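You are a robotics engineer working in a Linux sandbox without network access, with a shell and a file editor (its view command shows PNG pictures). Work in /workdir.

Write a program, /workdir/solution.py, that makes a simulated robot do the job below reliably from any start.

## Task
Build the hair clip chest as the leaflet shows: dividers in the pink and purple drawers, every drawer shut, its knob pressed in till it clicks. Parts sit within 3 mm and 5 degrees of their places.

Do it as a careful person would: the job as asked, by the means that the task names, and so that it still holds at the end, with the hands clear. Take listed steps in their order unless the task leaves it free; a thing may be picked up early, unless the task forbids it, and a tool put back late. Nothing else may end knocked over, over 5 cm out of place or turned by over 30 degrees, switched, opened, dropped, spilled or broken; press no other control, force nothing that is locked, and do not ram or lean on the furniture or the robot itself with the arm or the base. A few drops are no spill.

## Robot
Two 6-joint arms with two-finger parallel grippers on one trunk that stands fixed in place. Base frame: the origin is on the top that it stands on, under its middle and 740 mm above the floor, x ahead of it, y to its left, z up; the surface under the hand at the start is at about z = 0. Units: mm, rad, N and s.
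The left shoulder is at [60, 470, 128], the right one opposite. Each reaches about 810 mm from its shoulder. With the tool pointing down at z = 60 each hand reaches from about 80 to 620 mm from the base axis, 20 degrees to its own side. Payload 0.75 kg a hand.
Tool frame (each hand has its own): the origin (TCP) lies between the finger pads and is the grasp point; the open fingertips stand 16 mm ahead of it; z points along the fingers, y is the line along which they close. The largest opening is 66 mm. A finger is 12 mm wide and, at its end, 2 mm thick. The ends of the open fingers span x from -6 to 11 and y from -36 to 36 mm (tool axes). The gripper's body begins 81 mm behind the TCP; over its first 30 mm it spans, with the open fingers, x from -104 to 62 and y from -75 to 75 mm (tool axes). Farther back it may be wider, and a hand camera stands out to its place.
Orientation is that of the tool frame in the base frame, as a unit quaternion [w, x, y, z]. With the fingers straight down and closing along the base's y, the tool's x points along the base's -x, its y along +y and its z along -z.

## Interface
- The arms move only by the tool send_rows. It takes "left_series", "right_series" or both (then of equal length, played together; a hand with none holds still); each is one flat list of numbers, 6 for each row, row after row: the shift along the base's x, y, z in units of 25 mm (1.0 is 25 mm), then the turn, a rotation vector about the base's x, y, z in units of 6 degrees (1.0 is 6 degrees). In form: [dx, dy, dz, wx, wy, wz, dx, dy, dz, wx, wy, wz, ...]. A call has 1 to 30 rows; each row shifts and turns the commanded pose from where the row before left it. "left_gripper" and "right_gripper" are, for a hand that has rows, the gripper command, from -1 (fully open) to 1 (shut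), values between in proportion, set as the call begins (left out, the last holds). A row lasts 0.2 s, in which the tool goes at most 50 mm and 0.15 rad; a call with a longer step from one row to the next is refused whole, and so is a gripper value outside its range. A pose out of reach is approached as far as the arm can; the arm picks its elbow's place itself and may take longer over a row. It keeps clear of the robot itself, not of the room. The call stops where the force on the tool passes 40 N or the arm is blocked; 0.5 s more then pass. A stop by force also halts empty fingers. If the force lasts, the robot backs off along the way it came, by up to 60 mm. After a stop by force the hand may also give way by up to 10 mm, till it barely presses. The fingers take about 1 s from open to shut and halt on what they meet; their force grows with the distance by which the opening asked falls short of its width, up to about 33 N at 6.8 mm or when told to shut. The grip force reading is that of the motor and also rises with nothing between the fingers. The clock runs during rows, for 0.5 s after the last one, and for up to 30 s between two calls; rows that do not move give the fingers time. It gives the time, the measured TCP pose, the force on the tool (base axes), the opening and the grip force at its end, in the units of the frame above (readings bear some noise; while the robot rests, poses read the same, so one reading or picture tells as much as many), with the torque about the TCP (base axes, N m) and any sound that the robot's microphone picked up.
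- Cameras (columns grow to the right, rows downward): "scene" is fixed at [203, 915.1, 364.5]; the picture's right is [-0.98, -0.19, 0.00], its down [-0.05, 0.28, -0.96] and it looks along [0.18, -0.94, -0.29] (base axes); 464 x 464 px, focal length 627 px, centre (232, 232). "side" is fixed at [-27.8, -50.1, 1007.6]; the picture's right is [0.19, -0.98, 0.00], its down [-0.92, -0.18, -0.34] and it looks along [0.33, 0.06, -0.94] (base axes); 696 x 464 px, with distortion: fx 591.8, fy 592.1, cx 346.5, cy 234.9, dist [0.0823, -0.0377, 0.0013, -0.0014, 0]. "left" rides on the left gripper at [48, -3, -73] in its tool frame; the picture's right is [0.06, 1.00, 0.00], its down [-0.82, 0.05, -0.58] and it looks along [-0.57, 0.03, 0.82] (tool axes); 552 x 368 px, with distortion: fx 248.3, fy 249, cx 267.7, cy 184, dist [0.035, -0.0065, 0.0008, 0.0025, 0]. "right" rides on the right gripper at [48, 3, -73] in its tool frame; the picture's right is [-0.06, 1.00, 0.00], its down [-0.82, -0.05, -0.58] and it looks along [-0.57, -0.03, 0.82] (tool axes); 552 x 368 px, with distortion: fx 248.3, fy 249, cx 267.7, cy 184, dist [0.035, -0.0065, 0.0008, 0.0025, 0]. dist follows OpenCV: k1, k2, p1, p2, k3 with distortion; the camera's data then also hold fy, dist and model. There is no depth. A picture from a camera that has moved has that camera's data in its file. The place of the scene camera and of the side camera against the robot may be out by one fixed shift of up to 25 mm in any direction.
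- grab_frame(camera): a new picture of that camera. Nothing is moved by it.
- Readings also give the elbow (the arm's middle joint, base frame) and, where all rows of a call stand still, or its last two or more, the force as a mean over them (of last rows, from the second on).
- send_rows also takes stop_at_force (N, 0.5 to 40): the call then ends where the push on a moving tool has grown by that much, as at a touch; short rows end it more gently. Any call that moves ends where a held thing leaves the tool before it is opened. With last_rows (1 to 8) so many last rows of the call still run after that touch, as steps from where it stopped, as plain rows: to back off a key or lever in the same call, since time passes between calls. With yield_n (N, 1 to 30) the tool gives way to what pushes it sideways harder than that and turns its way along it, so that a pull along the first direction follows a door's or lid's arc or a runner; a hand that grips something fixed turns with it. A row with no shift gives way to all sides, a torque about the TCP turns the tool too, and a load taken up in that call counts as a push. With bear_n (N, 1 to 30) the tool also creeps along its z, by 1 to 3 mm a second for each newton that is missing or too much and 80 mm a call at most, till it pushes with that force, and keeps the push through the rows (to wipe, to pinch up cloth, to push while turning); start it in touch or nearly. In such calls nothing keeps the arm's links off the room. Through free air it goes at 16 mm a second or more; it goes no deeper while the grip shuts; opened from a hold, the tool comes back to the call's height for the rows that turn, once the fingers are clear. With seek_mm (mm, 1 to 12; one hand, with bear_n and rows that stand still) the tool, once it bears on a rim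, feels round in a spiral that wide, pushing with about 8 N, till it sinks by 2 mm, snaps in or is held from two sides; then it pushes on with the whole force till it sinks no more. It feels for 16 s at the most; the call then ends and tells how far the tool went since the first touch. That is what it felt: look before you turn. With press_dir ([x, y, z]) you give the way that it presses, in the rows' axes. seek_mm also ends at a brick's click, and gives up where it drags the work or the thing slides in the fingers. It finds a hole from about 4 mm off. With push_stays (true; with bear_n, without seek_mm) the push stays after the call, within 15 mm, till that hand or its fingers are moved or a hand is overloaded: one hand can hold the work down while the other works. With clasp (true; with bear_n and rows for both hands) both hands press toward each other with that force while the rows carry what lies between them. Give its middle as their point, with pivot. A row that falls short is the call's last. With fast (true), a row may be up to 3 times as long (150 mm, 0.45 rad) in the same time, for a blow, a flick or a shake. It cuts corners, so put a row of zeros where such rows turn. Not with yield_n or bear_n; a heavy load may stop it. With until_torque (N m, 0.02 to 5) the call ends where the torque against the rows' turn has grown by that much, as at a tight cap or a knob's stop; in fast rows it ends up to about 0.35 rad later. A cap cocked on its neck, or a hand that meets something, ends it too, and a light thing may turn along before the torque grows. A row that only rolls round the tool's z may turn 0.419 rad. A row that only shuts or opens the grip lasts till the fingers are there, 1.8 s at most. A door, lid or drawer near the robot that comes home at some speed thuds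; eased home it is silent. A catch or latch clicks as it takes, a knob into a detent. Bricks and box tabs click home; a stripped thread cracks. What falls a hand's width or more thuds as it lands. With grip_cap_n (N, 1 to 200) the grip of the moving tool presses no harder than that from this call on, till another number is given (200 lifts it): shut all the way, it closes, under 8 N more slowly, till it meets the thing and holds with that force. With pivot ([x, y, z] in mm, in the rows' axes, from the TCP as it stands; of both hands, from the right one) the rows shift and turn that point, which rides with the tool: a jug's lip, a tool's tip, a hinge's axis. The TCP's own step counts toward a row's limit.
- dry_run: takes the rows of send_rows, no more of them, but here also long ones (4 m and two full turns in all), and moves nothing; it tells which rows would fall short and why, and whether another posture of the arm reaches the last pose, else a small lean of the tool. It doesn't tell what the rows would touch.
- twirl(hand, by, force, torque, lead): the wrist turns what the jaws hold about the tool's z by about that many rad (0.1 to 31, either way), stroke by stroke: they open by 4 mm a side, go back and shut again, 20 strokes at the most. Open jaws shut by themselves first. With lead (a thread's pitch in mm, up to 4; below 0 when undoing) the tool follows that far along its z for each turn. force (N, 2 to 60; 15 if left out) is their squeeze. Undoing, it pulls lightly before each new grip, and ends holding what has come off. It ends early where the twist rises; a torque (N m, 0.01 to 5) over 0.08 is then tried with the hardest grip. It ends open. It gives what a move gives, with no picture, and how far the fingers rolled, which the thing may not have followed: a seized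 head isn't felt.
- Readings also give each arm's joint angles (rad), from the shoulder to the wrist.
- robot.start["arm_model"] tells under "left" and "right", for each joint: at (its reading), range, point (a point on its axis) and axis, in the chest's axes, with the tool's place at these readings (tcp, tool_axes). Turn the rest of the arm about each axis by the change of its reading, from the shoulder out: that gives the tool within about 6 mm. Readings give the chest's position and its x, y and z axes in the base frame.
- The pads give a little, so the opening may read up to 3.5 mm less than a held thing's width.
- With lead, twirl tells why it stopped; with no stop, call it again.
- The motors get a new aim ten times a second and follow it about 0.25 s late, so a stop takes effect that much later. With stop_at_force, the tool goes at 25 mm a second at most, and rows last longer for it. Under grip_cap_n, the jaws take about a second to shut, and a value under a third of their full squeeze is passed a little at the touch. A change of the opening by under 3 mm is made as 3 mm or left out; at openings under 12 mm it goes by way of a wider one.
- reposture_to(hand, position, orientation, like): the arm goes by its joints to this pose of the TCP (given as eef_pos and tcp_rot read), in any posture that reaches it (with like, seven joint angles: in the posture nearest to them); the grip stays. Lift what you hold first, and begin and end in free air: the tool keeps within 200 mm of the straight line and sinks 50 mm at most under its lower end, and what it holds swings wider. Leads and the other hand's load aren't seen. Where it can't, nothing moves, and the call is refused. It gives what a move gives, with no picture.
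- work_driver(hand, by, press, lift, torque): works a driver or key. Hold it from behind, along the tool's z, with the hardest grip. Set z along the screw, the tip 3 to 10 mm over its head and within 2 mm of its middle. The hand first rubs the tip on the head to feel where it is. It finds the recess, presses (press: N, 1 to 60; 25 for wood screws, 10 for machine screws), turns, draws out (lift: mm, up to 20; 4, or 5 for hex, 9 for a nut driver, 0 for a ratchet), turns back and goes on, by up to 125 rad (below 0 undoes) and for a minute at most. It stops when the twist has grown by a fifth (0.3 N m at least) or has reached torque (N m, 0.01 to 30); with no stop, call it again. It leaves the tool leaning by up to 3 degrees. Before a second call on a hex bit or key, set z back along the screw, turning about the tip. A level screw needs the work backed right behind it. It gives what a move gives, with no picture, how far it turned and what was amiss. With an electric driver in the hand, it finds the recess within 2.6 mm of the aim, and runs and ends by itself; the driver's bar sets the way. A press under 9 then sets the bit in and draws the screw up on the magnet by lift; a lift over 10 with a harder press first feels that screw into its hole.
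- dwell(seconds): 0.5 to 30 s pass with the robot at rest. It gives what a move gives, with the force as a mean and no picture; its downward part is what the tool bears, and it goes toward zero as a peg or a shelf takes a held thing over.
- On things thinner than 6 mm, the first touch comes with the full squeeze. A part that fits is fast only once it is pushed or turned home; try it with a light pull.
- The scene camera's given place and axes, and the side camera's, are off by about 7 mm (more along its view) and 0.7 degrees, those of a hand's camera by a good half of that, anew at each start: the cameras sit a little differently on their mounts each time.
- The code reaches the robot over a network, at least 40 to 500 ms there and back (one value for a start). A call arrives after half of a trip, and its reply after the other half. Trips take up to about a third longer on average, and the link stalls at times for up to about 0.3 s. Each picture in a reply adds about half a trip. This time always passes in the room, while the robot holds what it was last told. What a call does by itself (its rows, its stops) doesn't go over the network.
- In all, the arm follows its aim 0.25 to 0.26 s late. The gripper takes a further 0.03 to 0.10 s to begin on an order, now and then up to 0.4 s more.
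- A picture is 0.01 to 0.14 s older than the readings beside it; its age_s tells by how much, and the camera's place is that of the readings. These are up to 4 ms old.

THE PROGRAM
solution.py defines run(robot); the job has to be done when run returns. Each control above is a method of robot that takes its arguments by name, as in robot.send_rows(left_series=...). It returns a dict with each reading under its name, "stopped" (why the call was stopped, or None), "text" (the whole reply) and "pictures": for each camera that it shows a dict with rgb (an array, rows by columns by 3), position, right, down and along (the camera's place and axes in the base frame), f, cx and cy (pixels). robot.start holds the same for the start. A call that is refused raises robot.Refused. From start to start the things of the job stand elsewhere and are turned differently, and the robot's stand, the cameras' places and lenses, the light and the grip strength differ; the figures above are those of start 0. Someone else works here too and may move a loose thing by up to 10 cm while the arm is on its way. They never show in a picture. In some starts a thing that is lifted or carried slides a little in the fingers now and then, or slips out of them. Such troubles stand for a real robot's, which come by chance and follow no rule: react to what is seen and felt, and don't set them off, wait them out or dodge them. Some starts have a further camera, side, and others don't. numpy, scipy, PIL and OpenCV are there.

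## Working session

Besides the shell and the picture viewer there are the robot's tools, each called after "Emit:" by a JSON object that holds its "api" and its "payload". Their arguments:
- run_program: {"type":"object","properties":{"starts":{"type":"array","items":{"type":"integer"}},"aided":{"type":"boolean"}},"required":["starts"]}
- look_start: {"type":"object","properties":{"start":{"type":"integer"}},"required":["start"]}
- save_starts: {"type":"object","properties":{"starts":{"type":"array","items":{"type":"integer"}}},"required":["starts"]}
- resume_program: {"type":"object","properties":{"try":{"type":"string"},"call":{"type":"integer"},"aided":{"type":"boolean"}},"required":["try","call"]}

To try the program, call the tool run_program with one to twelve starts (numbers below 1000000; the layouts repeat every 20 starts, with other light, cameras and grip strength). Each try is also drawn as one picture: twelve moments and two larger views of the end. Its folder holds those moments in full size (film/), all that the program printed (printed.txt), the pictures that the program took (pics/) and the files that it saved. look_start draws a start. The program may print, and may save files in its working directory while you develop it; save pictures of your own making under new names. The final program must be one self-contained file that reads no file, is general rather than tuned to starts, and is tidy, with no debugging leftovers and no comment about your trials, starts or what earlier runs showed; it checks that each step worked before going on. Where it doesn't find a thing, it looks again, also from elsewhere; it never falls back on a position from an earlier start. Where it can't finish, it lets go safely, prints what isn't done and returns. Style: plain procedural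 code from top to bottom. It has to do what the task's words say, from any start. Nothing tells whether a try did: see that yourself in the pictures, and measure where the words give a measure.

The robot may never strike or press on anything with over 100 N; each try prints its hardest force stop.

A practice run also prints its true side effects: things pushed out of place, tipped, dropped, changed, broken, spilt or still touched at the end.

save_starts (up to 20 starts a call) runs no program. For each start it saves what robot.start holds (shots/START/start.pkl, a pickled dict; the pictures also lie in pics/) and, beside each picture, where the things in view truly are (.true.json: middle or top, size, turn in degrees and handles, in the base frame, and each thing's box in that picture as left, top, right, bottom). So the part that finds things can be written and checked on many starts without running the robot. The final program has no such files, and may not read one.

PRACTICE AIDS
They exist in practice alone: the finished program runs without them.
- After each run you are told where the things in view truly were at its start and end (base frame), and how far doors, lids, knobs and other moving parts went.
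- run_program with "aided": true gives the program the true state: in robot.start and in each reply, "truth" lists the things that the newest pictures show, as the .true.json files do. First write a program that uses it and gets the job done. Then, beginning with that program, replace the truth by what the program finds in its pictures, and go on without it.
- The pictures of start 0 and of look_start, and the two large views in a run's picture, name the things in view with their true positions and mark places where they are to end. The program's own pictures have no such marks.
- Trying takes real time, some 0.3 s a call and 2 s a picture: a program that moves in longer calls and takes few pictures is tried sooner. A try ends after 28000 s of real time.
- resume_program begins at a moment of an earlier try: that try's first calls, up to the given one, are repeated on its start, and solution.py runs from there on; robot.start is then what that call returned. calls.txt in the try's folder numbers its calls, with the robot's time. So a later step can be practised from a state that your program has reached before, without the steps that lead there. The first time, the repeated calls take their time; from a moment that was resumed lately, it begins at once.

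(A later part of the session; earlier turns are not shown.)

```bash
cd /workdir && cat src/e_filter.py
```

```text
# ---------------------------------------------------------------- the filter
# Per arm it keeps 24 numbers: joint offsets, flex under weight, a local joint error, the camera's mount.
# Per part it keeps a pose: in the base frame, or in the tool's axes while a hand holds the part.

parts = {}
belief = {}
GOOD_FIT = dict(base=0.5, tier=0.5, top=0.55, purple=0.55, green=0.55, pink=0.55, divider=0.45, knob=0.45)


def sigmas(along, turn):
    """A covariance from standard deviations along the axes (mm) and about them (degrees)."""
    return np.diag(np.r_[along * np.ones(3), np.radians(turn) * np.ones(3)] ** 2)


def set_up_filter(start):
    for kind, count in COUNTS.items():
        for k in range(count):
            name = kind if count == 1 else "%s %d" % (kind, k + 1)
            parts[name] = dict(kind=kind, slot=48 + 6 * len(parts), pose=np.eye(4), hand=None, lost=True, racked=False, built=False)
    belief["P"] = np.zeros((48 + 6 * len(parts),) * 2)
    for k, (hand, arm) in enumerate(arms.items()):
        picture = start["pictures"][hand]
        balance_colours(hand, picture)
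        arm["slot"] = 24 * k
        block = np.diag(np.r_[[0.04] * 6, [0.0, 0.002, 0.003, 0.02, 0.02, 0.0], [LOCAL_ERROR] * 6, np.zeros(6)] ** 2)
        block[18:, 18:] = find_mount(hand, picture, start)
        belief["P"][24 * k:24 * k + 24, 24 * k:24 * k + 24] = block


def put(name, T, spread, hand=None):
    """Sets a part's pose anew."""
    part, P = parts[name], belief["P"]
    own = slice(part["slot"], part["slot"] + 6)
    P[own], P[:, own] = 0, 0
    P[own, own] = spread
    part.update(pose=T, hand=hand, lost=False)


def loosen(names, spread):
    """Allows that the parts have moved as one, by spread in the axes of the first."""
    G = np.zeros((len(belief["P"]), 6))
    for name in names:
        G[parts[name]["slot"]:parts[name]["slot"] + 6] = adjoint(inverse(where(name)) @ where(names[0]))
    belief["P"] += G @ spread @ G.T


def attach(name, carrier, place, spread):
    """Sets a part down at a place in the axes of another, and counts it to the chest."""
    put(name, where(carrier) @ place, spread)
    P, A = belief["P"], adjoint(inverse(place))
    own, other = (slice(parts[n]["slot"], parts[n]["slot"] + 6) for n in (name, carrier))
    P[own] = A @ P[other]
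    P[:, own] = P[:, other] @ A.T
    P[own, own] += spread
    parts[name]["built"] = True


def respin(name, degrees):
    """Counts a symmetric part as turned about its own z."""
    part, P, A = parts[name], belief["P"], adjoint(spin(Z, -degrees))
    own = slice(part["slot"], part["slot"] + 6)
    P[own] = A @ P[own]
    P[:, own] = P[:, own] @ A.T
    part["pose"] = part["pose"] @ spin(Z, degrees)


def where(name):
    part = parts[name]
    return tool(part["hand"]) @ part["pose"] if part["hand"] else part["pose"]


def camera(hand):
    return tool(hand) @ arms[hand]["mount"]


def arm_rows(hand, T, with_mount):
    """How the filter's numbers move a frame at T that rides on the hand, in that frame's axes."""
    arm = arms[hand]
    at, J = jacobian(hand, true_joints(hand))
    J = adjoint(inverse(T) @ at) @ J
    G = np.zeros((6, len(belief["P"])))
    G[:, arm["slot"]:arm["slot"] + 18] = np.c_[J, J * weight_torque(hand, arm["q"]), J]
    if with_mount:
        G[:, arm["slot"] + 18:arm["slot"] + 24] = adjoint(inverse(T) @ at @ arm["mount"])
    return G


def expect(hand, name):
    """The part's pose in the camera's axes, and how the filter's numbers move it."""
    part, T = parts[name], where(name)
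    G = -arm_rows(hand, T, True)
    G[:, part["slot"]:part["slot"] + 6] = np.eye(6)
    if part["hand"]:
        G += arm_rows(part["hand"], T, False)
    return inverse(camera(hand)) @ T, G


def absorb(hand, name, fit):
    """Corrects the filter by a fit of the part in the hand's picture."""
    P, A = belief["P"], fit["rows"]
    noise = np.eye(6) + A @ sigmas(0.08, 0.06) @ A.T
    done = np.zeros(len(P))
    for _ in range(3):
        T, G = expect(hand, name)
        H = A @ G
        gain = np.linalg.solve(H @ P @ H.T + noise, H @ P).T
        step = gain @ (fit["miss"] - A @ step_to(fit["pose"], T) + H @ done) - done
        done += step
        for arm in arms.values():
            own = step[arm["slot"]:arm["slot"] + 24]
            arm.update(offset=arm["offset"] + own[:6], flex=arm["flex"] + own[6:12], local=arm["local"] + own[12:18],
                       mount=nudge(arm["mount"], own[18:]))
        for part in parts.values():
            part["pose"] = nudge(part["pose"], step[part["slot"]:part["slot"] + 6])
    P -= gain @ H @ P
    belief["P"] = (P + P.T) / 2


def surprise(hand, name, fit, extra=0):
    """The squared distance, in standard deviations, between a fit and what the filter expected."""
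    T, G = expect(hand, name)
    A = fit["rows"]
    miss = fit["miss"] - A @ step_to(fit["pose"], T)
    return miss @ np.linalg.solve(np.eye(6) + A @ (G @ belief["P"] @ G.T + sigmas(0.12, 0.1) + extra) @ A.T, miss)


def age_arms():
    """Forgets the local joint errors as the arms move on."""
    P = belief["P"]
    for hand, arm in arms.items():
        own, kept = slice(arm["slot"] + 12, arm["slot"] + 18), local_share(hand, arm["q"])
        P[own] *= kept
        P[:, own] *= kept
        P[own, own] += np.eye(6) * (1 - kept ** 2) * LOCAL_ERROR ** 2
        arm.update(local=arm["local"] * kept, looked=arm["q"])


def look(robot, hand):
    picture = robot.grab_frame(camera=hand)["pictures"][hand]
    age_arms()
    return make_view(hand, picture)


def blockers_of(hand, name, T):
    """The other known parts that may hide a part at T from the hand's camera, in the camera's axes."""
    to_camera = inverse(camera(hand))
    found = [("rack", T)] if parts[name]["racked"] else []
    for other, part in parts.items():
        if other != name and not part["lost"]:
            place = to_camera @ where(other)
            share = np.clip(place[:3, 3] @ T[:3, 3] / (T[:3, 3] @ T[:3, 3]), 0, 1)
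            if norm(place[:3, 3] - share * T[:3, 3]) < 160:
                found.append((part["kind"], place))
    return found


def measure(view, name, extra=0):
    """Fits a known part where the filter expects it, give or take extra. Returns the fit, or None."""
    hand = view["hand"]
    T, G = expect(hand, name)
    spread = 2 * G @ belief["P"] @ G.T + sigmas(0.3, 0.3) + extra
    return fit_part(view, parts[name]["kind"], T, spread, blockers_of(hand, name, T))


def upright(T, spread):
    """A spread given in the base's axes, in those of T."""
    A = np.kron(np.eye(2), T[:3, :3].T)
    return A @ spread @ A.T


def level(name, slack):
    """The spread of a part that slides and turns on the table."""
    return upright(where(name), sigmas(np.array([slack, slack, 0.0]), np.array([0.0, 0.0, 0.6 * slack])))


def chest():
    return [name for name in parts if parts[name]["built"]]


def slip(name, slack):
    """The spread of a held part that slides and turns between the pads."""
    A = adjoint(inverse(parts[name]["pose"]) @ pose(PAD))
    return A @ sigmas(np.array([0.6, 0.1, 0.6]) * slack, np.array([0.6, 2.0, 0.3]) * slack) @ A.T


def sight(view, name, slacks=(0, 3, 9)):
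    """Measures a part and corrects the filter, allowing that it moved if it must have. Tells whether it showed."""
    hand, part = view["hand"], parts[name]
    play = slip if part["hand"] else level
    own = sigmas(0.35, 0.3)
    best, merit = None, GOOD_FIT[part["kind"]]
    for slack in slacks:
        fit = measure(view, name, play(name, slack))
        note(view, name, slack, fit)
        if fit and fit["support"] > 8 and surprise(hand, name, fit, own + play(name, slack + 1)) < 30:
            doubt = 0.12 * (surprise(hand, name, fit, own) > 30)
            if fit["quality"] - doubt > merit:
                best, merit = fit, fit["quality"] - doubt
        if merit > GOOD_FIT[part["kind"]] + 0.1:
            break
    if best and surprise(hand, name, best) > 22:
        slack = next((slack for slack in (0, 1, 2, 4, 8) if surprise(hand, name, best, own + play(name, slack)) < 15), 16)
        loosen([name], own)
        loosen([name] + [other for other in chest() if other != name and part["built"]], play(name, 2 * slack))
        log('    moved', name, slack)
    if best:
        absorb(hand, name, best)
    return best is not None


# ---------------------------------------------------------------- finding parts

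def known():
    return [name for name, part in parts.items() if not part["lost"] and not part["hand"]]


def bounds(kind, T):
    """The least and the greatest corner of the box round a part at T."""
    form = shape(kind)
    middle, half = carry(T, (form["low"] + form["high"]) / 2), np.abs(T[:3, :3]) @ (form["high"] - form["low"]) / 2
    return middle - half, middle + half


def taken(point):
    """Whether a known part stands at the point."""
    for name in known():
        form, p = shape(parts[name]["kind"]), carry(inverse(where(name)), point)
        if (p > form["low"] - 5).all() and (p < form["high"] + 5).all():
            return True
    return False


def guesses(view, kind, rest, count):
    """Poses, from the rest pose shifted and turned on the table, where the picture has the part's colour and outline."""
    rng = np.random.default_rng(0)
    tint = colour_mask(view, "ridge" if kind == "divider" else COLOUR[kind])
    rows, columns = np.nonzero(tint > 0.7)
    if len(rows) < 12:
        return []
    low, high = bounds("tier", shift(z=PLINTH) @ rest) if kind == "base" else bounds(kind, rest)
    high[2] -= dict(base=0, top=28).get(kind, 0)
    level_seen = high[2] if kind == "divider" else (low[2] + high[2]) / 2
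    eye, pick = camera(view["hand"]), rng.integers(len(rows), size=15000)
    d = rays(view, np.c_[columns[pick], rows[pick]]) @ eye[:3, :3].T
    spots = eye[:3, 3] + d * ((level_seen - eye[2, 3]) / np.minimum(d[:, 2], -1e-3))[:, None]
    spots = spots[(spots[:, 0] > 70) & (spots[:, 0] < 545) & (np.abs(spots[:, 1]) < 600)]
    if not len(spots):
        return []
    yaws = rng.uniform(0, np.pi, len(spots))
    ring = np.array([(x, y) for x in (-1, -0.5, 0, 0.5, 1) for y in (-1, -0.5, 0, 0.5, 1) if max(abs(x), abs(y)) == 1])
    soft = blur(np.where(view["free"], tint, 0.4), 1.0 if kind in ("divider", "knob") else 2.0)

    def tint_at(flat, z):
        x = spots[:, :1] + np.outer(np.cos(yaws), flat[:, 0]) - np.outer(np.sin(yaws), flat[:, 1])
        y = spots[:, 1:2] + np.outer(np.sin(yaws), flat[:, 0]) + np.outer(np.cos(yaws), flat[:, 1])
        points = carry(inverse(eye), np.stack([x, y, 0 * x + z], -1))
        return np.where(in_view(view, points), sample(soft, project(view, points)), 0.4)

    half = (high - low)[:2] / 2
    within, around = ring * np.maximum(half - 4, 0), ring * (half + 6)
    score = (tint_at(within, high[2]) + tint_at(within, level_seen)).mean(1) / 2
    beside = np.minimum(tint_at(around, high[2]), tint_at(around, low[2]))
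    score -= beside.max(1) if kind == "divider" else beside.mean(1)
    found = []
    while len(found) < count and score.max() > 0.25:
        k = score.argmax()
        if not taken(spots[k] - 2 * Z):
            found += [pose(spots[k]) @ spin(Z, np.degrees(yaws[k]) + flip) @ shift(*-(low + high)[:2] / 2, -level_seen) @ rest
                      for flip in (0, 180)[:1 + lopsided(kind, rest)]]
        close = np.linalg.norm(spots - spots[k], axis=1) < max(12, 0.6 * half.min())
        score[close & ((np.abs(np.sin(yaws - yaws[k])) < 0.5) | (kind == "knob" and rest[2, 2] > 0.9))] = -1
    return found


def lopsided(kind, T):
    """Whether a part at T looks different after half a turn on the table."""
    return kind not in ("top", "divider", "knob") or T[2, 2] < 0.9


def merit_of(fit):
    """The edges that a fit explains, less those that it misses."""
    return fit["support"] * (1 - 0.8 * (1 / fit["quality"] - 1)) if fit and fit["quality"] > 0.1 else -np.inf


def try_guess(view, name, T):
    """Fits a lost part near the guess T, which holds in the picture but leaves the distance and the tilt open."""
    put(name, T, np.zeros((6, 6)))
    parts[name].update(lost=True, racked=parts[name]["kind"] in ("divider", "knob") and T[2, 2] > 0.9)
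    seen, G = expect(view["hand"], name)
    doubt = np.diag(upright(inverse(T), G @ belief["P"] @ G.T))
    ray = np.r_[(T[:3, 3] - camera(view["hand"])[:3, 3]), 0, 0, 0]
    spread = sigmas(np.array([3, 3, 1]), np.array([0, 0, 8])) + np.diag(np.r_[0, 0, 0, doubt[3:5] + 2e-5, 0])
    spread += np.outer(ray, ray) * (doubt[2] + 4) / ray[2] ** 2
    return fit_part(view, parts[name]["kind"], seen, upright(T, spread), blockers_of(view["hand"], name, seen))


def discover(view, kinds):
    """Enters the lost parts of these kinds, which share a colour, that the picture shows well."""
    tries = []
    for kind in kinds:
        missing = [name for name in parts if parts[name]["kind"] == kind and parts[name]["lost"]]
        for rest in RESTS[kind] if missing else []:
            for T in guesses(view, kind, rest, 2 * len(missing) + 4):
                fit = try_guess(view, missing[0], T)
                edges = carry(fit["pose"], shape(kind)["edges"][:, :3]) if fit else None
                if fit and fit["quality"] > 0.62 and in_view(view, edges).mean() > 0.7:
                    tries.append((merit_of(fit), kind, T, fit, parts[missing[0]]["racked"]))
    for merit, kind, T, fit, racked in sorted(tries, key=lambda entry: -entry[0]):
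        missing = [name for name in parts if parts[name]["kind"] == kind and parts[name]["lost"]]
        if missing and merit > 2 and not taken(np.mean(bounds(kind, camera(view["hand"]) @ fit["pose"]), axis=0)):
            put(missing[0], T, upright(T, sigmas(np.array([40, 40, 0.5 if kind == "base" else 1.5]), np.array([0.2, 0.2, 30]))))
            parts[missing[0]].update(racked=racked, lost=surprise(view["hand"], missing[0], fit) > 30)
            note(view, missing[0], -1, fit)
            if not parts[missing[0]]["lost"]:
                absorb(view["hand"], missing[0], fit)


def share_in_view(view, name):
    return in_view(view, carry(expect(view["hand"], name)[0], shape(parts[name]["kind"])["edges"][:, :3])).mean()


def take_stock(view):
    """Measures the known large parts that a picture shows, and looks in it for the lost parts."""
    for name in known():
        if parts[name]["kind"] not in ("divider", "knob") and not parts[name]["built"] and share_in_view(view, name) > 0.7:
            sight(view, name, (0,))
    for kinds in (["purple"], ["green"], ["pink"], ["base", "tier", "top"], ["divider"], ["knob"]):
        discover(view, kinds)
```

```bash
cd /workdir && cat src/f_hands.py
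```

```text
# ---------------------------------------------------------------- moving among the parts

PARK = dict(left=shift(250, 300, 230) @ DOWN, right=shift(270, -300, 230) @ DOWN)
BODY = np.array([(x, y, z) for x in np.linspace(-104, 62, 8) for y in np.linspace(-75, 75, 7) for z in (-81, -110)]
                + [(x, y, -62) for x in (30, 64) for y in (-21, 0, 21)]
                + [(x, y, z) for x in (-35, 35) for y in (-35, 35) for z in (-140, -170, -200)])


def held(hand):
    return next((name for name, part in parts.items() if part["hand"] == hand), None)


def clashes(points, margin, but=None):
    """Whether any of the points comes within the margin of a known part."""
    for name in known():
        form, p = shape(parts[name]["kind"]), carry(inverse(where(name)), points)
        if name != but and ((p > form["low"] - margin) & (p < form["high"] + margin)).all(1).any():
            return True
    return False


def cramped(T, name):
    """Whether the gripper's body at T is too near the table, the robot's pole or any part but the one named."""
    points = carry(T, BODY)
    near_pole = np.linalg.norm(points[:, :2], axis=1) < np.where(points[:, 2] < 120, 66, 25)
    return points[:, 2].min() < 13 or near_pole.any() or clashes(points, np.array([12, 12, 4]), name)


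def travel(robot, hand, goal):
    """Rises till all is clear, crosses by the joints so that the wrist turns the way it can, and comes down to the goal."""
    here, name = tool(hand), held(hand)
    points = np.vstack([BODY, *finger_points(FINGER_HULLS[0], arms[hand]["width"])]
                       + ([carry(parts[name]["pose"], shape(parts[name]["kind"])["edges"][::5, :3])] if name else []))
    for height in np.arange(min(here[2, 3], goal[2, 3]), 330, 15):
        up, over = (shift(z=max(0.0, height - T[2, 3])) @ T for T in (here, goal))
        rise, end = line(hand, true_joints(hand), [up], 15.0), solve(hand, over)
        if end is None:
            raise Trouble("a pose is out of reach")
        count = int(max(np.abs(end - rise[-1]).max() / 0.11, norm(over[:3, 3] - up[:3, 3]) / 28)) + 2
        across = []
        for f in (1 - np.cos(np.linspace(0, np.pi, count + 1)[1:])) / 4 + np.linspace(0, 0.5, count + 1)[1:]:
            between = rise[-1] + (end - rise[-1]) * f
            T = chain(hand, between)[0]
            raised = solve(hand, shift(z=max(0.0, height - T[2, 3])) @ T, between)
            across.append(between if raised is None else raised)
        swept = np.vstack([carry(chain(hand, q)[0], points) for q in rise[-1:] + across])
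        if swept[:, 2].min() > 45 and not clashes(swept, np.array([25, 25, 18])):
            break
    drive(robot, hand, [readings_for(hand, q) for q in rise + across + line(hand, end, [goal], 15.0)])


def park(robot, hand):
    """Takes the hand off the chest if it leans on it, and out of the other's way."""
    arm = arms[hand]
    if arm["leaning"] is not None:
        push, arm["leaning"] = arm["leaning"], None
        bear(robot, hand, arm["q"], push, 0 * push)
        move(robot, hand, shift(z=35) @ tool(hand), pace=10)
    if norm(tool(hand)[:3, 3] - PARK[hand][:3, 3]) > 40:
        travel(robot, hand, PARK[hand])


def make_way(robot, hand):
    """Parks the other hand, unless that holds the chest down."""
    other = "left" if hand == "right" else "right"
    if arms[other]["leaning"] is None:
        park(robot, other)


def grasps(point, turns, leans):
    """Tool poses in a part's axes with the pads at the point, each with a cost: the first lean is the best."""
    return [(shift(*point) @ spin(Z, turn) @ spin(Y, -lean) @ DOWN @ pose(-PAD), abs(lean - leans[0]) / 100)
            for turn in turns for lean in leans]


def easiest(hand, options, *places):
    """The grasp that strains the arm least with the part at and just above these places, and its cost."""
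    costs = [cost + strain(hand, *[shift(z=rise) @ T @ G for T in places for rise in (0, 45)]) for G, cost in options]
    return options[int(np.argmin(costs))][0], min(costs)


# ---------------------------------------------------------------- looking for parts

def loose(kind):
    return [name for name in known() if parts[name]["kind"] == kind and not parts[name]["built"]]


def look_down(robot, hand, point, distance, leans):
    """A picture from above the point, or None if the arm can't get there."""
    options = [(G @ shift(z=-distance), cost + 0.3 * (turn != 0)) for turn in (0, 40, -40, 80, -80)
               for G, cost in grasps((0, 0, 0), (turn,), leans)]
    costs = [cost + strain(hand, pose(point) @ G) for G, cost in options]
    if min(costs) == np.inf:
        return None
    make_way(robot, hand)
    travel(robot, hand, pose(point) @ options[int(np.argmin(costs))][0])
    set_grip(robot, hand, 66)
    return look(robot, hand)


def survey(robot, rows, kind=None):
    """Looks the table over in rows, with each hand on its own side, till a part of the kind is found."""
    for hand in arms:
        park(robot, hand)
    for x in rows:
        for hand, lanes in (("left", (370, 215, 60)), ("right", (-60, -215, -370))):
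            for y in lanes:
                view = look_down(robot, hand, (x, y, 0), 215, (-10, 5, 20, 35))
                if view:
                    take_stock(view)
                if kind and loose(kind):
                    return


def find(robot, hand, kind):
    """A loose part of the kind, freshly made out from close above."""
    for _ in range(6):
        if not loose(kind):
            survey(robot, (265, 150, 380), kind)
        if not loose(kind):
            break
        name = min(loose(kind), key=lambda name: norm(where(name)[:2, 3] - (250, 0)))
        low, high = bounds(kind, where(name))
        spot = np.r_[(low + high)[:2] / 2, high[2]]
        view = look_down(robot, hand, spot, 115, (0, 15, 30))
        if view is None:
            raise Trouble(name + " is out of reach")
        for other in loose(kind):
            parts[other]["lost"] = other == name or share_in_view(view, other) > 0.7
        unseen = loose(kind)
        discover(view, [kind])
        seen = [other for other in loose(kind) if other not in unseen]
        if seen:
            return min(seen, key=lambda other: norm(where(other)[:3, 3] - spot))
        view = look_down(robot, hand, spot * (1, 1, 0) - 25 * X, 230, (0, 15, 30))
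        if view:
            discover(view, [kind])
    raise Trouble("no loose " + kind + " part is to be seen")


def must_see(robot, hand, *names):
    """Takes a picture and measures the parts in it. A loose one that doesn't show counts as lost."""
    view = look(robot, hand)
    for name in names:
        if not sight(view, name):
            parts[name]["lost"] = not parts[name]["built"] and not parts[name]["hand"]
            raise Trouble(name + " is not where it was")
    return view


def sight_all(robot, hand, *names):
    view = look(robot, hand)
    return [sight(view, name) for name in names]


# ---------------------------------------------------------------- taking and placing

GRIP_WIDTH = dict(base=6, tier=6, top=12, purple=56, green=56, pink=56, divider=49, knob=15)


def grip_holds(hand, name):
    return -3.8 < arms[hand]["width"] - GRIP_WIDTH[parts[name]["kind"]] < 1.5


def choose_grasp(hand, name, options, flips, *places):
    """The easiest grasp of a part that is to go to the places, if need be from another of its like sides."""
    best = None, np.inf, 0
    for flip in flips:
        T = where(name) @ spin(Z, flip)
        roomy = [(G, cost) for G, cost in options if not cramped(T @ G, name)]
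        if roomy:
            best = min(best, easiest(hand, roomy, T, *places) + (flip,), key=lambda choice: choice[1])
    if best[0] is None:
        raise Trouble(name + " is out of reach")
    respin(name, best[2])
    return best[0]


def take_hold(hand, name, G):
    """Enters a part as held: the pads centre it and square it, and leave the rest as it stood."""
    parts[name].update(origin=where(name), racked=False)
    G = nudge(G, step_to(G, inverse(where(name)) @ tool(hand)) * (1, 0, 1, 0, 1, 0))
    A = adjoint(G @ pose(PAD))
    put(name, inverse(G), A @ sigmas(np.array([1.0, 0.5, 1.0]), np.array([2.0, 2.0, 1.5])) @ A.T, hand=hand)


def pick(robot, hand, name, G, opening):
    """Looks at the part twice on the way in, grips it and checks the grip."""
    travel(robot, hand, where(name) @ G @ shift(z=-65))
    must_see(robot, hand, name)
    set_grip(robot, hand, opening)
    move(robot, hand, where(name) @ G @ shift(z=-26), pace=12)
    must_see(robot, hand, name)
    goal = where(name) @ G
    arms[hand]["way_out"] = [goal @ shift(z=-40)]
    move(robot, hand, goal @ shift(z=-20), goal, pace=7)
    settle(robot, hand, goal, 0.9, PAD)
    log('  pick miss', name, step_to(tool(hand), goal) * [1, 1, 1, 57, 57, 57])
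    set_grip(robot, hand, 0)
    if not grip_holds(hand, name):
        set_grip(robot, hand, opening)
        raise Trouble("the grip on " + name + " failed")
    take_hold(hand, name, G)
    arms[hand]["way_out"] = []


def fetch(robot, hand, kind, options, flips, opening, *places):
    """Finds a part of the kind, picks it up and lifts it clear, unless the hand holds one already."""
    if not held(hand):
        name = find(robot, hand, kind)
        pick(robot, hand, name, choose_grasp(hand, name, options, flips, *places), opening)
        move(robot, hand, shift(z=25) @ tool(hand), pace=6)
    return held(hand)


def holding(name, place):
    """The tool pose that has the held part at the place."""
    return place @ inverse(parts[name]["pose"])


def offset(name, place, point=(0, 0, 0)):
    """How far a point of the part is from where the place has it, in the place's axes."""
    return carry(inverse(place) @ where(name), point) - point


def work_in(robot, hand, name, at, way, watch, point=(0, 0, 0), push=5.5, depth=2.2, force=0):
    """Lines the held part up before the mouth of its seat and pushes it in, at least by the depth.

    at() is its pose at the mouth and way the direction that leads in, in its own axes. Where it catches, it is
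    drawn back and tried a little to the side.
    """
    sides = [axis for axis in (X, Y, Z) if abs(axis @ way) < 0.5]
    for a, b in ((0, 0), (0, 0), (1, 0), (-1, 0), (0, 1), (0, -1), (1, 1), (-1, -1), (1, -1), (-1, 1), (2, 0), (-2, 0), (0, 2), (0, -2)):
        aside = 0.7 * (a * sides[0] + b * sides[1])
        sight_all(robot, hand, *watch)
        back, before, within = (holding(name, at() @ pose(aside + reach * way)) for reach in (-4, -2.5, push))
        settle(robot, hand, before, 0.45, carry(parts[name]["pose"], point))
        log('  before', offset(name, at(), point), turn_of(inverse(at()) @ where(name)) * 57.3)
        if norm(offset(name, at(), point) - aside + 2.5 * way) > 4:
            break
        press(robot, hand, before, within)
        if force:
            bear(robot, hand, arms[hand]["q"], 0 * way, force * at()[:3, :3] @ way)
        log('  pressed', offset(name, at(), point))
        if offset(name, at(), point) @ way > depth:
            return
        press(robot, hand, within, before, back, pace=3)
    raise Trouble(name + " does not go in")


def set_down(robot, hand):
    """Puts the held part back where it stood. A knob is laid down where the top stood."""
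    name = held(hand)
    place = parts[name]["origin"]
    if parts[name]["kind"] == "knob":
        place = pose(parts["top"]["origin"][:3, 3] + 9 * Z, turn_of(spin(Y, -90) @ spin(Z, 180)))
    travel(robot, hand, shift(z=30) @ holding(name, place))
    press(robot, hand, shift(z=30) @ holding(name, place), holding(name, place), pace=5)
    set_grip(robot, hand, min(66, arms[hand]["width"] + 18))
    put(name, place, sigmas(3, 3))
    move(robot, hand, tool(hand) @ shift(z=-50), pace=10)


def recover(robot):
    """After trouble: backs out, notes a dropped part, and makes sure of the arms' commands."""
    for hand, arm in arms.items():
        name, way_out, arm["way_out"] = held(hand), arm["way_out"], []
        if name:
            take_readings(robot.dwell(seconds=1))
        if name and not grip_holds(hand, name):
            put(name, where(name), sigmas(3, 3))
            parts[name]["lost"] = True
        if arm["leaning"] is None:
            try:
                move(robot, hand, *way_out or [shift(z=15) @ tool(hand)], pace=8)
            except Trouble:
                pass
            take_command(robot, hand)
```

```bash
cd /workdir && cat src/g_steps.py dev/x3.py dev/dbg.py
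```

```text
# ---------------------------------------------------------------- the steps of the leaflet

def place_base(robot):
    """Slides the base to where both arms reach it, with its front toward the robot."""
    if not loose("base"):
        survey(robot, (265, 150, 380), "base")
    if not loose("base"):
        raise Trouble("the base is not to be seen")
    y = where("base")[1, 3]
    edges = np.array([corner[1] for name in known() if name != "base" for corner in bounds(parts[name]["kind"], where(name))])
    right, left = edges[edges < y].max(initial=y - 200), edges[edges > y].min(initial=y + 200)
    y, lane = min(max(0, right + 115), left - 113), (left + right) / 2
    spot = shift(295, y) @ spin(Z, -90 + 0.36 * min(y, 0))
    options = grasps((0, 0, PLINTH + STOREY - 16), (90, -90), (0, 15, -15, 25, -25))
    hand = min(arms, key=lambda hand: easiest(hand, options, where("base"), spot)[1])
    find(robot, hand, "base")
    pick(robot, hand, "base", choose_grasp(hand, "base", options, (0,), spot), 34)
    start, q = where("base"), true_joints(hand)
    spot[2, 3] = start[2, 3]
    end = solve(hand, holding("base", spot))
    turn = np.degrees(end[5] - q[5]) * -jacobian(hand, q)[1][5, 5]
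    turn += wrap(heading(spot) - heading(start) - turn)
    middle = (start[0, 3] + spot[0, 3]) / 2
    places = [shift(middle, lane, start[2, 3] + 6) @ spin(Z, heading(start) + turn * f) for f in (0, 1 / 3, 2 / 3, 1)]
    places = [start, shift(z=6) @ start] + places + [shift(z=6) @ spot]
    try:
        press(robot, hand, *[holding("base", T) for T in places], pace=12)
        beyond = pose(np.clip(spot[:3, 3] - where("base")[:3, 3], -15, 15) * (1, 1, 0)) @ places[-1]
        press(robot, hand, holding("base", places[-1]), holding("base", beyond), pace=5)
        press(robot, hand, holding("base", beyond), shift(z=start[2, 3] - where("base")[2, 3]) @ tool(hand), pace=5)
        log('  base', offset("base", spot), turn, hand)
    finally:
        put("base", shift(*where("base")[:2, 3], start[2, 3]) @ spin(Z, heading(where("base"))),
            sigmas(np.array([3, 3, 1]), np.array([0.3, 0.3, 2])))
        set_grip(robot, hand, 40)
        move(robot, hand, shift(z=70) @ tool(hand))
    set_grip(robot, hand, 66)
    must_see(robot, hand, "base")
    if norm(offset("base", spot)) > 25 or abs(wrap(heading(where("base")) - heading(spot))) > 10:
        raise Trouble("the base did not follow")
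    parts["base"]["built"] = True


def drawer_place(storey, side):
    """A shut drawer's pose in the axes of its storey."""
    return shift(31.5 * side, -2.0, 3.5 + PLINTH * (storey == "base"))


def put_drawer(robot, colour, storey, side):
    """Slides a drawer in as far as the fingers let it go."""
    hand, rear = "right", (0, 47, 10)

    def at(out, up=0.0):
        return where(storey) @ drawer_place(storey, side) @ shift(0, -out, up)

    name = fetch(robot, hand, colour, grasps((0, -34, 18), (90,), (0, 10, -10, 20)), (0,), 66, at(110), at(30))
    travel(robot, hand, holding(name, at(125, 20)))
    must_see(robot, hand, name, storey)
    arms[hand]["way_out"] = [holding(name, at(105, 3))]
    move(robot, hand, holding(name, at(105, 3)), holding(name, at(99, 2.5)), pace=8)
    work_in(robot, hand, name, lambda: at(95, 2.5), Y, [storey, name], rear)
    press(robot, hand, *[holding(name, at(out, up)) for out, up in ((90, 2.5), (80, 2), (30, 2), (28, -0.5))], pace=5)
    log('  slid', offset(name, at(28), rear), turn_of(inverse(at(0)) @ where(name)) * 57.3)
    out = -offset(name, at(0))[1]
    if out > 38:
        raise Trouble(name + " sticks")
    set_grip(robot, hand, 66)
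    attach(name, storey, drawer_place(storey, side) @ shift(y=-out), sigmas(np.array([0.4, 2, 0.3]), 0.4))
    arms[hand]["way_out"] = []
    return name


def shut_drawer(robot, name, storey, side):
    """Pushes the drawer home with the fingertips."""
    hand = "right"
    tip = shift(0, -47, 17) @ spin(Z, 90) @ spin(Y, -25) @ DOWN @ shift(2.3, 0, -15.5)

    def at(out, up=0.0):
        return where(storey) @ drawer_place(storey, side) @ shift(0, -out, up)

    sight_all(robot, hand, storey, name)
    out = -offset(name, at(0))[1]
    move(robot, hand, shift(z=30) @ tool(hand), at(out + 12, 32) @ tip, at(out + 8) @ tip, pace=10)
    set_grip(robot, hand, 24)
    press(robot, hand, at(out + 8) @ tip, at(min(out, 8)) @ tip, at(-2.5) @ tip, at(-2.5) @ tip, pace=4)
    log('  home', step_to(at(0) @ tip, tool(hand)))
    attach(name, storey, drawer_place(storey, side), sigmas(np.array([0.4, 1.5, 0.3]), 0.3))
    move(robot, hand, at(15) @ tip, at(15, 60) @ tip @ spin(Y, 25), pace=12)
    set_grip(robot, hand, 66)
    must_see(robot, hand, storey, name)
    log('  end', offset(name, at(0)), turn_of(inverse(at(0)) @ where(name)) * 57.3)
    if offset(name, at(0))[1] < -2:
        raise Trouble(name + " is not shut")


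def put_divider(robot, drawer, storey):
    """Leads a divider between the drawer's ribs and lets it slide down."""
    hand = "left"

    def at(z):
        return where(drawer) @ shift(0, SLOT_Y, z)

    name = fetch(robot, hand, "divider", grasps((0, 0, 25), (90,), (0, 10, 20, 30)), (0, 180), 62, at(12))
    travel(robot, hand, holding(name, at(56)))
    must_see(robot, hand, storey, drawer, name)
    arms[hand]["way_out"] = [holding(name, at(45))]
    move(robot, hand, holding(name, at(38)), pace=5)
    work_in(robot, hand, name, lambda: at(DRAWER_HEIGHT), -Z, [storey, drawer, name], push=4.5)
    work_in(robot, hand, name, lambda: at(26), -Z, [drawer, name])
    press(robot, hand, *[holding(name, at(z)) for z in (20.5, 16.5)])
    log('  in', offset(name, at(0)))
    set_grip(robot, hand, 62)
    attach(name, drawer, shift(0, SLOT_Y, 4), sigmas(np.array([0.7, 0.7, 3]), 1))
    arms[hand]["way_out"] = []
    return name


def seat_divider(robot, name, drawer, storey):
    """Checks that the divider stands on the drawer's floor, and presses it down if not."""
    hand = "left"
    home = where(drawer) @ shift(0, SLOT_Y, 3)
    move(robot, hand, shift(z=home[2, 3] + 68 - tool(hand)[2, 3]) @ tool(hand), pace=8)
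    seen = sight_all(robot, hand, storey, drawer, name)[-1]
    home = where(drawer) @ shift(0, SLOT_Y, 3)
    log('  end', seen, offset(name, home), turn_of(inverse(home) @ where(name)) * 57.3)
    if not seen or offset(name, home)[2] > 1.5:
        tip = tool(hand)
        tip[:3, 3] = carry(home, (0, 0, 28)) - tip[:3, :3] @ (3, 0, 15.5)
        set_grip(robot, hand, 16)
        move(robot, hand, shift(z=20) @ tip, pace=8)
        press(robot, hand, shift(z=20) @ tip, shift(z=-5) @ tip, pace=3)
        height = tool(hand)[2, 3] - tip[2, 3]
        log('  touch', height)
        move(robot, hand, shift(z=25) @ tip, pace=8)
        set_grip(robot, hand, 62)
        attach(name, drawer, shift(0, SLOT_Y, 3 + max(height, 0)), sigmas(0.7, 1))
        if abs(height) > 2.5:
            raise Trouble(name + " does not stand in its slot")


def put_on(robot, kind, storey):
    """Sets a tier or the top on the pegs of the storey below."""
    hand, seat = "left", shift(z=STOREY + PLINTH * (storey == "base"))

    def at(z):
        return where(storey) @ seat @ shift(z=z)

    if kind == "tier":
        name = fetch(robot, hand, kind, grasps((0, 0, STOREY - 14), (90,), (0, 10, 20, 30)), (0,), 30, at(0))
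    else:
        name = fetch(robot, hand, kind, grasps((0, 0, 30), (180,), (-20, -30)), (0, 180), 30, at(0))
    travel(robot, hand, holding(name, at(28) @ shift(x=-70)))
    if not sight_all(robot, hand, name, storey)[0]:
        raise Trouble(name + " can't be made out in the hand")
    arms[hand]["way_out"] = [holding(name, at(22))]
    move(robot, hand, holding(name, at(22)), holding(name, at(10)), pace=6)
    work_in(robot, hand, name, lambda: at(6), -Z, [name])
    press(robot, hand, *[holding(name, at(z)) for z in (0.5, -2)])
    bear(robot, hand, arms[hand]["q"], -2 * Z, -10 * Z)
    log('  home', offset(name, at(0)), turn_of(inverse(at(0)) @ where(name)) * 57.3)
    height = max(offset(name, at(0), (x, y, 0))[2] for x in (-64, 64) for y in (-46, 46))
    bear(robot, hand, arms[hand]["q"], -10 * Z, -1 * Z)
    if height > 3:
        raise Trouble(name + " does not go down")
    set_grip(robot, hand, 30)
    attach(name, storey, seat, sigmas(0.5, 0.4))
    arms[hand]["way_out"] = []
    return name


def check_on(robot, name, storey):
    """Lifts the hand away and checks that the tier or the top sits on the storey."""
    hand = "left"
    move(robot, hand, shift(z=where(name)[2, 3] + 90 - tool(hand)[2, 3]) @ tool(hand), pace=10)
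    set_grip(robot, hand, 66)
    must_see(robot, hand, name)
    place = where(storey) @ shift(z=STOREY + PLINTH * (storey == "base"))
    log('  end', offset(name, place), turn_of(inverse(place) @ where(name)) * 57.3)
    if norm(offset(name, place)) > 3:
        raise Trouble(name + " does not sit on " + storey)


def hold_down(robot):
    """Sets the right hand's fingertips on the front of the top and leans on it, so that the chest stands firm."""
    hand = "right"

    def at(z):
        return where("top") @ shift(0, -24, 10 + z) @ spin(Z, 90) @ spin(X, 25) @ spin(Y, 15) @ DOWN @ shift(2.3, 0, -15.5)

    make_way(robot, hand)
    set_grip(robot, hand, 66)
    travel(robot, hand, at(45))
    must_see(robot, hand, "top")
    set_grip(robot, hand, 0)
    move(robot, hand, at(6), pace=8)
    press(robot, hand, at(6), at(-3))
    push = -20 * Z - 3 * where("top")[:3, 1]
    reply = bear(robot, hand, arms[hand]["q"], push / 6, push)
    arms[hand]["leaning"] = push
    log('  held', step_to(at(0), tool(hand)), reply["right_ft_force"])


def put_knob(robot, drawer, storey):
    """Leads a knob's pin into the drawer's hole and presses, ever harder, till it clicks."""
    hand = "left"

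    def at(out):
        return where(drawer) @ shift(0, -47 - out, HOLE_HEIGHT) @ spin(X, 90) @ spin(Z, -70) @ shift(z=-0.7)

    def beside():
        return pose(where(storey)[:3, 0] * -(135 + offset(drawer, where(storey))[0])) @ at(18)

    if held(hand):
        set_down(robot, hand)
    if arms["right"]["leaning"] is None:
        hold_down(robot)
    name = fetch(robot, hand, "knob", grasps((0, 0, 16), (0,), (45, 52)), range(0, 360, 30), 30, at(0))
    if arms["right"]["leaning"] is None:
        hold_down(robot)
    travel(robot, hand, holding(name, beside()))
    arms[hand]["way_out"] = [holding(name, at(18)), holding(name, beside())]
    move(robot, hand, holding(name, at(18)))
    must_see(robot, hand, drawer)
    move(robot, hand, holding(name, at(5)), pace=6)
    sounds.clear()
    work_in(robot, hand, name, lambda: at(0), -Z, [drawer], push=5, depth=3.5, force=5)
    way, force = -at(0)[:3, 2], 5
    while not any("snap" in sound or "click" in sound for sound in sounds):
        if force > 28 or offset(name, at(0))[2] < -12:
            bear(robot, hand, arms[hand]["q"], force * way, 0 * way)
            raise Trouble(name + " does not click")
        reply = bear(robot, hand, arms[hand]["q"], force * way, (force + 3) * way)
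        force += 3
        log('  push', force, offset(name, at(0)), reply["left_ft_force"], reply["right_ft_force"])
    bear(robot, hand, arms[hand]["q"], force * way, 2 * way)
    set_grip(robot, hand, 30)
    attach(name, drawer, inverse(where(drawer)) @ at(-4.9), sigmas(0.5, 1))
    arms[hand]["way_out"] = [tool(hand) @ shift(z=-28), pose(beside()[:3, 3] - at(18)[:3, 3]) @ tool(hand) @ shift(z=-28)]
    return name


def check_knob(robot, name, drawer):
    """Draws the hand back and checks that the knob stays in its drawer."""
    hand = "left"
    if arms[hand]["way_out"]:
        back, aside = arms[hand]["way_out"]
        move(robot, hand, back, pace=10)
        seen = sight_all(robot, hand, drawer, name)
        log('  end', seen, offset(name, where(drawer)))
        move(robot, hand, aside)
        arms[hand]["way_out"] = []


# ---------------------------------------------------------------- the job

def attempt(robot, step, *arguments):
    """Carries a step out, trying again after trouble."""
    for tries_left in (4, 3, 2, 1, 0):
        try:
            return step(robot, *arguments)
        except (Trouble, robot.Refused) as trouble:
            print("Trouble:", trouble)
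            log('TROUBLE', trouble)
            recover(robot)
            if not tries_left:
                raise


def build(robot, to_do):
    """Goes through the leaflet, striking each finished stage off the list."""
    attempt(robot, survey, (265,))
    attempt(robot, place_base)
    storey, drawers = "base", []
    for colour in DRAWERS:
        pair = []
        for side in (-1, 1):
            pair.append(attempt(robot, put_drawer, colour, storey, side))
            attempt(robot, shut_drawer, pair[-1], storey, side)
        to_do.pop(0)
        if colour != "green":
            for drawer in pair:
                attempt(robot, seat_divider, attempt(robot, put_divider, drawer, storey), drawer, storey)
            to_do.pop(0)
        drawers += [(drawer, storey) for drawer in reversed(pair)]
        below, storey = storey, attempt(robot, put_on, "top" if colour == "pink" else "tier", storey)
        attempt(robot, check_on, storey, below)
        to_do.pop(0)
    for drawer, storey in drawers:
        attempt(robot, check_knob, attempt(robot, put_knob, drawer, storey), drawer)
    to_do.pop(0)


def clear_hands(robot):
    for hand in arms:
        if held(hand):
            set_down(robot, hand)
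    for hand in arms:
        park(robot, hand)


def run(robot):
    for state in (arms, parts, belief, sounds):
        state.clear()
    set_up_arms(robot.start)
    set_up_filter(robot.start)
    to_do = ["purple drawers", "their dividers", "first tier", "green drawers", "second tier", "pink drawers",
             "their dividers", "top", "knobs"]
    try:
        for hand in arms:
            take_command(robot, hand)
        build(robot, to_do)
    except (Trouble, robot.Refused):
        print("Not done:", ", ".join(to_do))
    try:
        attempt(robot, clear_hands)
    except (Trouble, robot.Refused):
        print("The hands could not be cleared.")
RESUME=None
UNTIL=None
class Halt(BaseException): pass
_attempt,_run,_take=attempt,run,take_command
DONE=[];STEP=[0]
def attempt(robot,step,*a):
    k=STEP[0];STEP[0]+=1
    if k<len(DONE): return DONE[k]
    r=_attempt(robot,step,*a);DONE.append(r)
    log('== %d %s %s at call %d t=%.0f cpu=%.0f'%(k,step.__name__,r,robot.n,robot.t,time.process_time()))
    pickle.dump(dict(arms=arms,parts=parts,belief=belief,n=robot.n,done=DONE),open('cp_%d.pk'%k,'wb'))
    if k==UNTIL: raise Halt
    return r
def run(robot):
    try:
        if RESUME:
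            path='/workdir/runs/%s/cp_%d.pk'%RESUME
            robot=resume(robot,path);DONE.extend(pickle.load(open(path,'rb'))['done'])
            build(robot,list(range(9)));attempt(robot,clear_hands)
        else: _run(Proxy(robot))
    except Halt: pass
import pickle,time,sys
np.set_printoptions(precision=2,suppress=True,linewidth=200)
def bright(a):
    a=a.astype(float); return np.clip(255*(a/np.percentile(a,99.5))**0.8,0,255).astype(np.uint8)
def draw(view,fits,k=1.5,mask=True):
    im=cv2.resize(bright(view['rgb'][:,:,::-1]),None,fx=k,fy=k,interpolation=cv2.INTER_CUBIC)
    if mask:
        for c in cv2.findContours((~view['free']).astype(np.uint8),cv2.RETR_LIST,cv2.CHAIN_APPROX_SIMPLE)[0]: cv2.polylines(im,[(c*k).astype(np.int32)],True,(255,255,0))
    for f in fits:
        if not f: continue
        for u,m in zip(f['pixels'],f['matched']): cv2.circle(im,tuple(np.round(((u+.5)*k-.5)*8).astype(int)),8,(0,255,0) if m>.4 else (0,0,255),-1,cv2.LINE_AA,3)
        cv2.putText(im,'%s %.2f'%(f['kind'][:3],f['quality']),tuple((f['pixels'].mean(0)*k-(30,0)).astype(int)),0,.45,(255,0,0),1,cv2.LINE_AA)
    return im
def sheet(ims,cols=2,path='/workdir/v/a.jpg'):
    ims=list(ims)+[ims[0]*0]*(-len(ims)%cols);cv2.imwrite(path,np.vstack([np.hstack(ims[i:i+cols]) for i in range(0,len(ims),cols)]))
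def kind_of(n):
    for k in('base','tier','top','divider','purple','green','pink','knob'):
        if k in n: return k
def truth_pose(t): return shift(t['centre'][0],t['centre'][1],t['foot_top_z'][0])@spin(Z,t['yaw'])
def reset(s):
    arms.clear();parts.clear();belief.clear();set_up_arms(s);set_up_filter(s)

LOGF=[]
def log(*a):
    if not LOGF: LOGF.append(open('out.txt','w'))
    print(*a,file=LOGF[0],flush=True)
def snap(view,fits,name):
    cv2.imwrite(name+'.jpg',draw(view,fits))
def keep(view,name):
    pickle.dump(dict(pic={k:view[k] for k in('rgb','f','fy','cx','cy','dist','hand')},arms=arms,parts=parts,belief=belief),open(name+'.pkl','wb'))
def see_all(robot,h,name,kinds=('base','tier','purple','green','pink')):
    v=look(robot,h);F=[];msg=''
    share=lambda n:in_view(v,carry(expect(h,n)[0],shape(parts[n]['kind'])['edges'][:,:3])).mean()
    for n in sorted(parts,key=lambda n:-share(n)):
        T=expect(h,n)[0]
        if share(n)<.35 or T[2,3]>380 or parts[n]['kind'] not in kinds: continue
        f=measure(v,n);F.append(f)
        if f:
            msg+=' %s %.2f (%.1f)'%(n,f['quality'],norm(carry(f['pose'],(0,0,20))-carry(T,(0,0,20))))
            if f['quality']>.6: absorb(h,n,f)
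    log(name,h,msg);snap(v,F,name);keep(v,name);return v
def from_truth(s):
    c={}
    for t in sorted(s['truth'],key=lambda t:(round(t['centre'][0]/60),t['centre'][1])):
        k=kind_of(t['name']);c[k]=c.get(k,0)+1
        put(k+('' if k in('base','top') else str(c[k])),truth_pose(t),sigmas(np.array([7,7,.5]),np.array([.2,.2,2])),k)
NOTE=dict(view=None,fits={},n=0,save=True)
def note(view,name,slack,fit):
    if view is not NOTE['view']:
        NOTE.update(view=view,fits={},n=getattr(NOTE.get('robot'),'n',NOTE['n']+1))
        if NOTE['save']: keep(view,'%04d'%NOTE['n'])
    NOTE['fits'][name]=fit
    h=view['hand']
    log('    [%d %s] %s s%g'%(NOTE['n'],h[0],name,slack),'none' if not fit else 'q%.2f n%d chi%.0f'%(fit['quality'],fit['support'],surprise(h,name,fit)),step_to(expect(h,name)[0],fit['pose'])*[1,1,1,57,57,57] if fit else '')
    if NOTE['save']: cv2.imwrite('%04d.jpg'%NOTE['n'],draw(view,NOTE['fits'].values()))
class Proxy:
    def __init__(s,r,n=0): s.r=r;s.n=n;s.start=r.start;s.Refused=r.Refused;NOTE['robot']=s;s.last=r.start;s.t=0
    def __getattr__(s,k):
        def f(**a):
            s.n+=1;x=getattr(s.r,k)(**a);s.last=x;s.t=x.get('t',s.t)
            if x.get('truth'): s.truth=x['truth']
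            if x['stopped']: log('  STOP',s.n,x['stopped'])
            for l in x['text'].split('\n'):
                if l and k!='grab_frame' and not l.startswith(('t:','left_','right_','chest ','left joints allow','right joints allow','stops so far','stopped in')): log('  TEXT',s.n,l)
            return x
        return f
def checkpoint(robot,tag):
    log('== %s at call %d t=%.0f cpu=%.0f'%(tag,robot.n,robot.t,time.process_time()))
    pickle.dump(dict(arms=arms,parts=parts,belief=belief,n=robot.n),open('cp_%s.pk'%tag,'wb'))
def resume(robot,path):
    d=pickle.load(open(path,'rb'))
    for a,k in((arms,'arms'),(parts,'parts'),(belief,'belief')): a.clear();a.update(d[k])
    return Proxy(robot,d['n'])
```

```bash
cd /workdir && cat dev/mk.sh dev/brief.py dev/show.py dev/zoom.py dev/lib.py; dev/mk.sh x3 && python3 -c "import solution"; python3 -m pyflakes solution.py 2>&1 | head
```

```text
#!/bin/bash
cd /workdir; cat src/[a-y]_*.py dev/dbg.py dev/$1.py > solution.py; python3 -m py_compile solution.py
import sys,re,glob
d=glob.glob('/workdir/runs/%s*'%sys.argv[1])[0]
on=len(sys.argv)<3;line=''
for l in open(d+'/out.txt'):
    l=l.rstrip()
    if not on: on=l.startswith('== '+sys.argv[2]);continue
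    if 'settle' in l: continue
    m=re.match(r'\s+\[(\d+) (.)\] ([\w ]+?) s(-?\d+) (none|q([\d.]+) n(\d+) chi(\d+))',l)
    if m:
        t=' %s%s:%s'%(m[3][:3]+m[3][-1]*m[3][-1].isdigit(),'' if m[4]=='0' else '/'+m[4],'-' if m[5]=='none' else m[6][1:]+('' if int(m[8])<15 else '!'+m[8]))
        if not line.startswith(' ['+m[1]+']'):
            if line: print(line)
            line=' ['+m[1]+']'
        line+=t
    else:
        if line: print(line);line=''
        print(re.sub(r' +',' ',l)[:220])
        if len(sys.argv)>3 and l.startswith('== '+sys.argv[3]): break
print(line)
import sys,glob,cv2,numpy as np
d=glob.glob('/workdir/runs/%s*'%sys.argv[1])[0]
ims=[cv2.resize(cv2.imread('%s/%04d.jpg'%(d,int(n))),None,fx=.8,fy=.8,interpolation=cv2.INTER_AREA) for n in sys.argv[2:]]
for im,n in zip(ims,sys.argv[2:]): cv2.putText(im,n,(5,435),0,.6,(255,255,255),2)
ims+=[ims[0]*0]*(len(ims)%2)
cv2.imwrite('/workdir/v/a.jpg',np.vstack([np.hstack(ims[i:i+2]) for i in range(0,len(ims),2)]))
import sys,glob,cv2,numpy as np
d=glob.glob('/workdir/runs/%s*'%sys.argv[1])[0]
x0,y0,x1,y1,k,cols=[float(v) for v in sys.argv[2].split(',')]
ims=[cv2.resize(cv2.imread('%s/%04d.jpg'%(d,int(n)))[int(y0*1.5):int(y1*1.5),int(x0*1.5):int(x1*1.5)],None,fx=k/1.5,fy=k/1.5,interpolation=cv2.INTER_CUBIC) for n in sys.argv[3:]]
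for im,n in zip(ims,sys.argv[3:]): cv2.putText(im,n,(5,20),0,.6,(255,255,255),2)
cols=int(cols);ims+=[ims[0]*0]*(-len(ims)%cols)
cv2.imwrite('/workdir/v/a.jpg',np.vstack([np.hstack(ims[i:i+cols]) for i in range(0,len(ims),cols)]))
import glob
for _f in sorted(glob.glob('/workdir/src/[a-y]_*.py'))+['/workdir/dev/dbg.py']: exec(compile(open(_f).read(),_f,'exec'))
def restore(path):
    d=pickle.load(open(path,'rb'))
    for a,k in((arms,'arms'),(parts,'parts'),(belief,'belief')): a.clear();a.update(d[k])
    return make_view(d['pic']['hand'],d['pic'])
python3.13: No module named pyflakes
```

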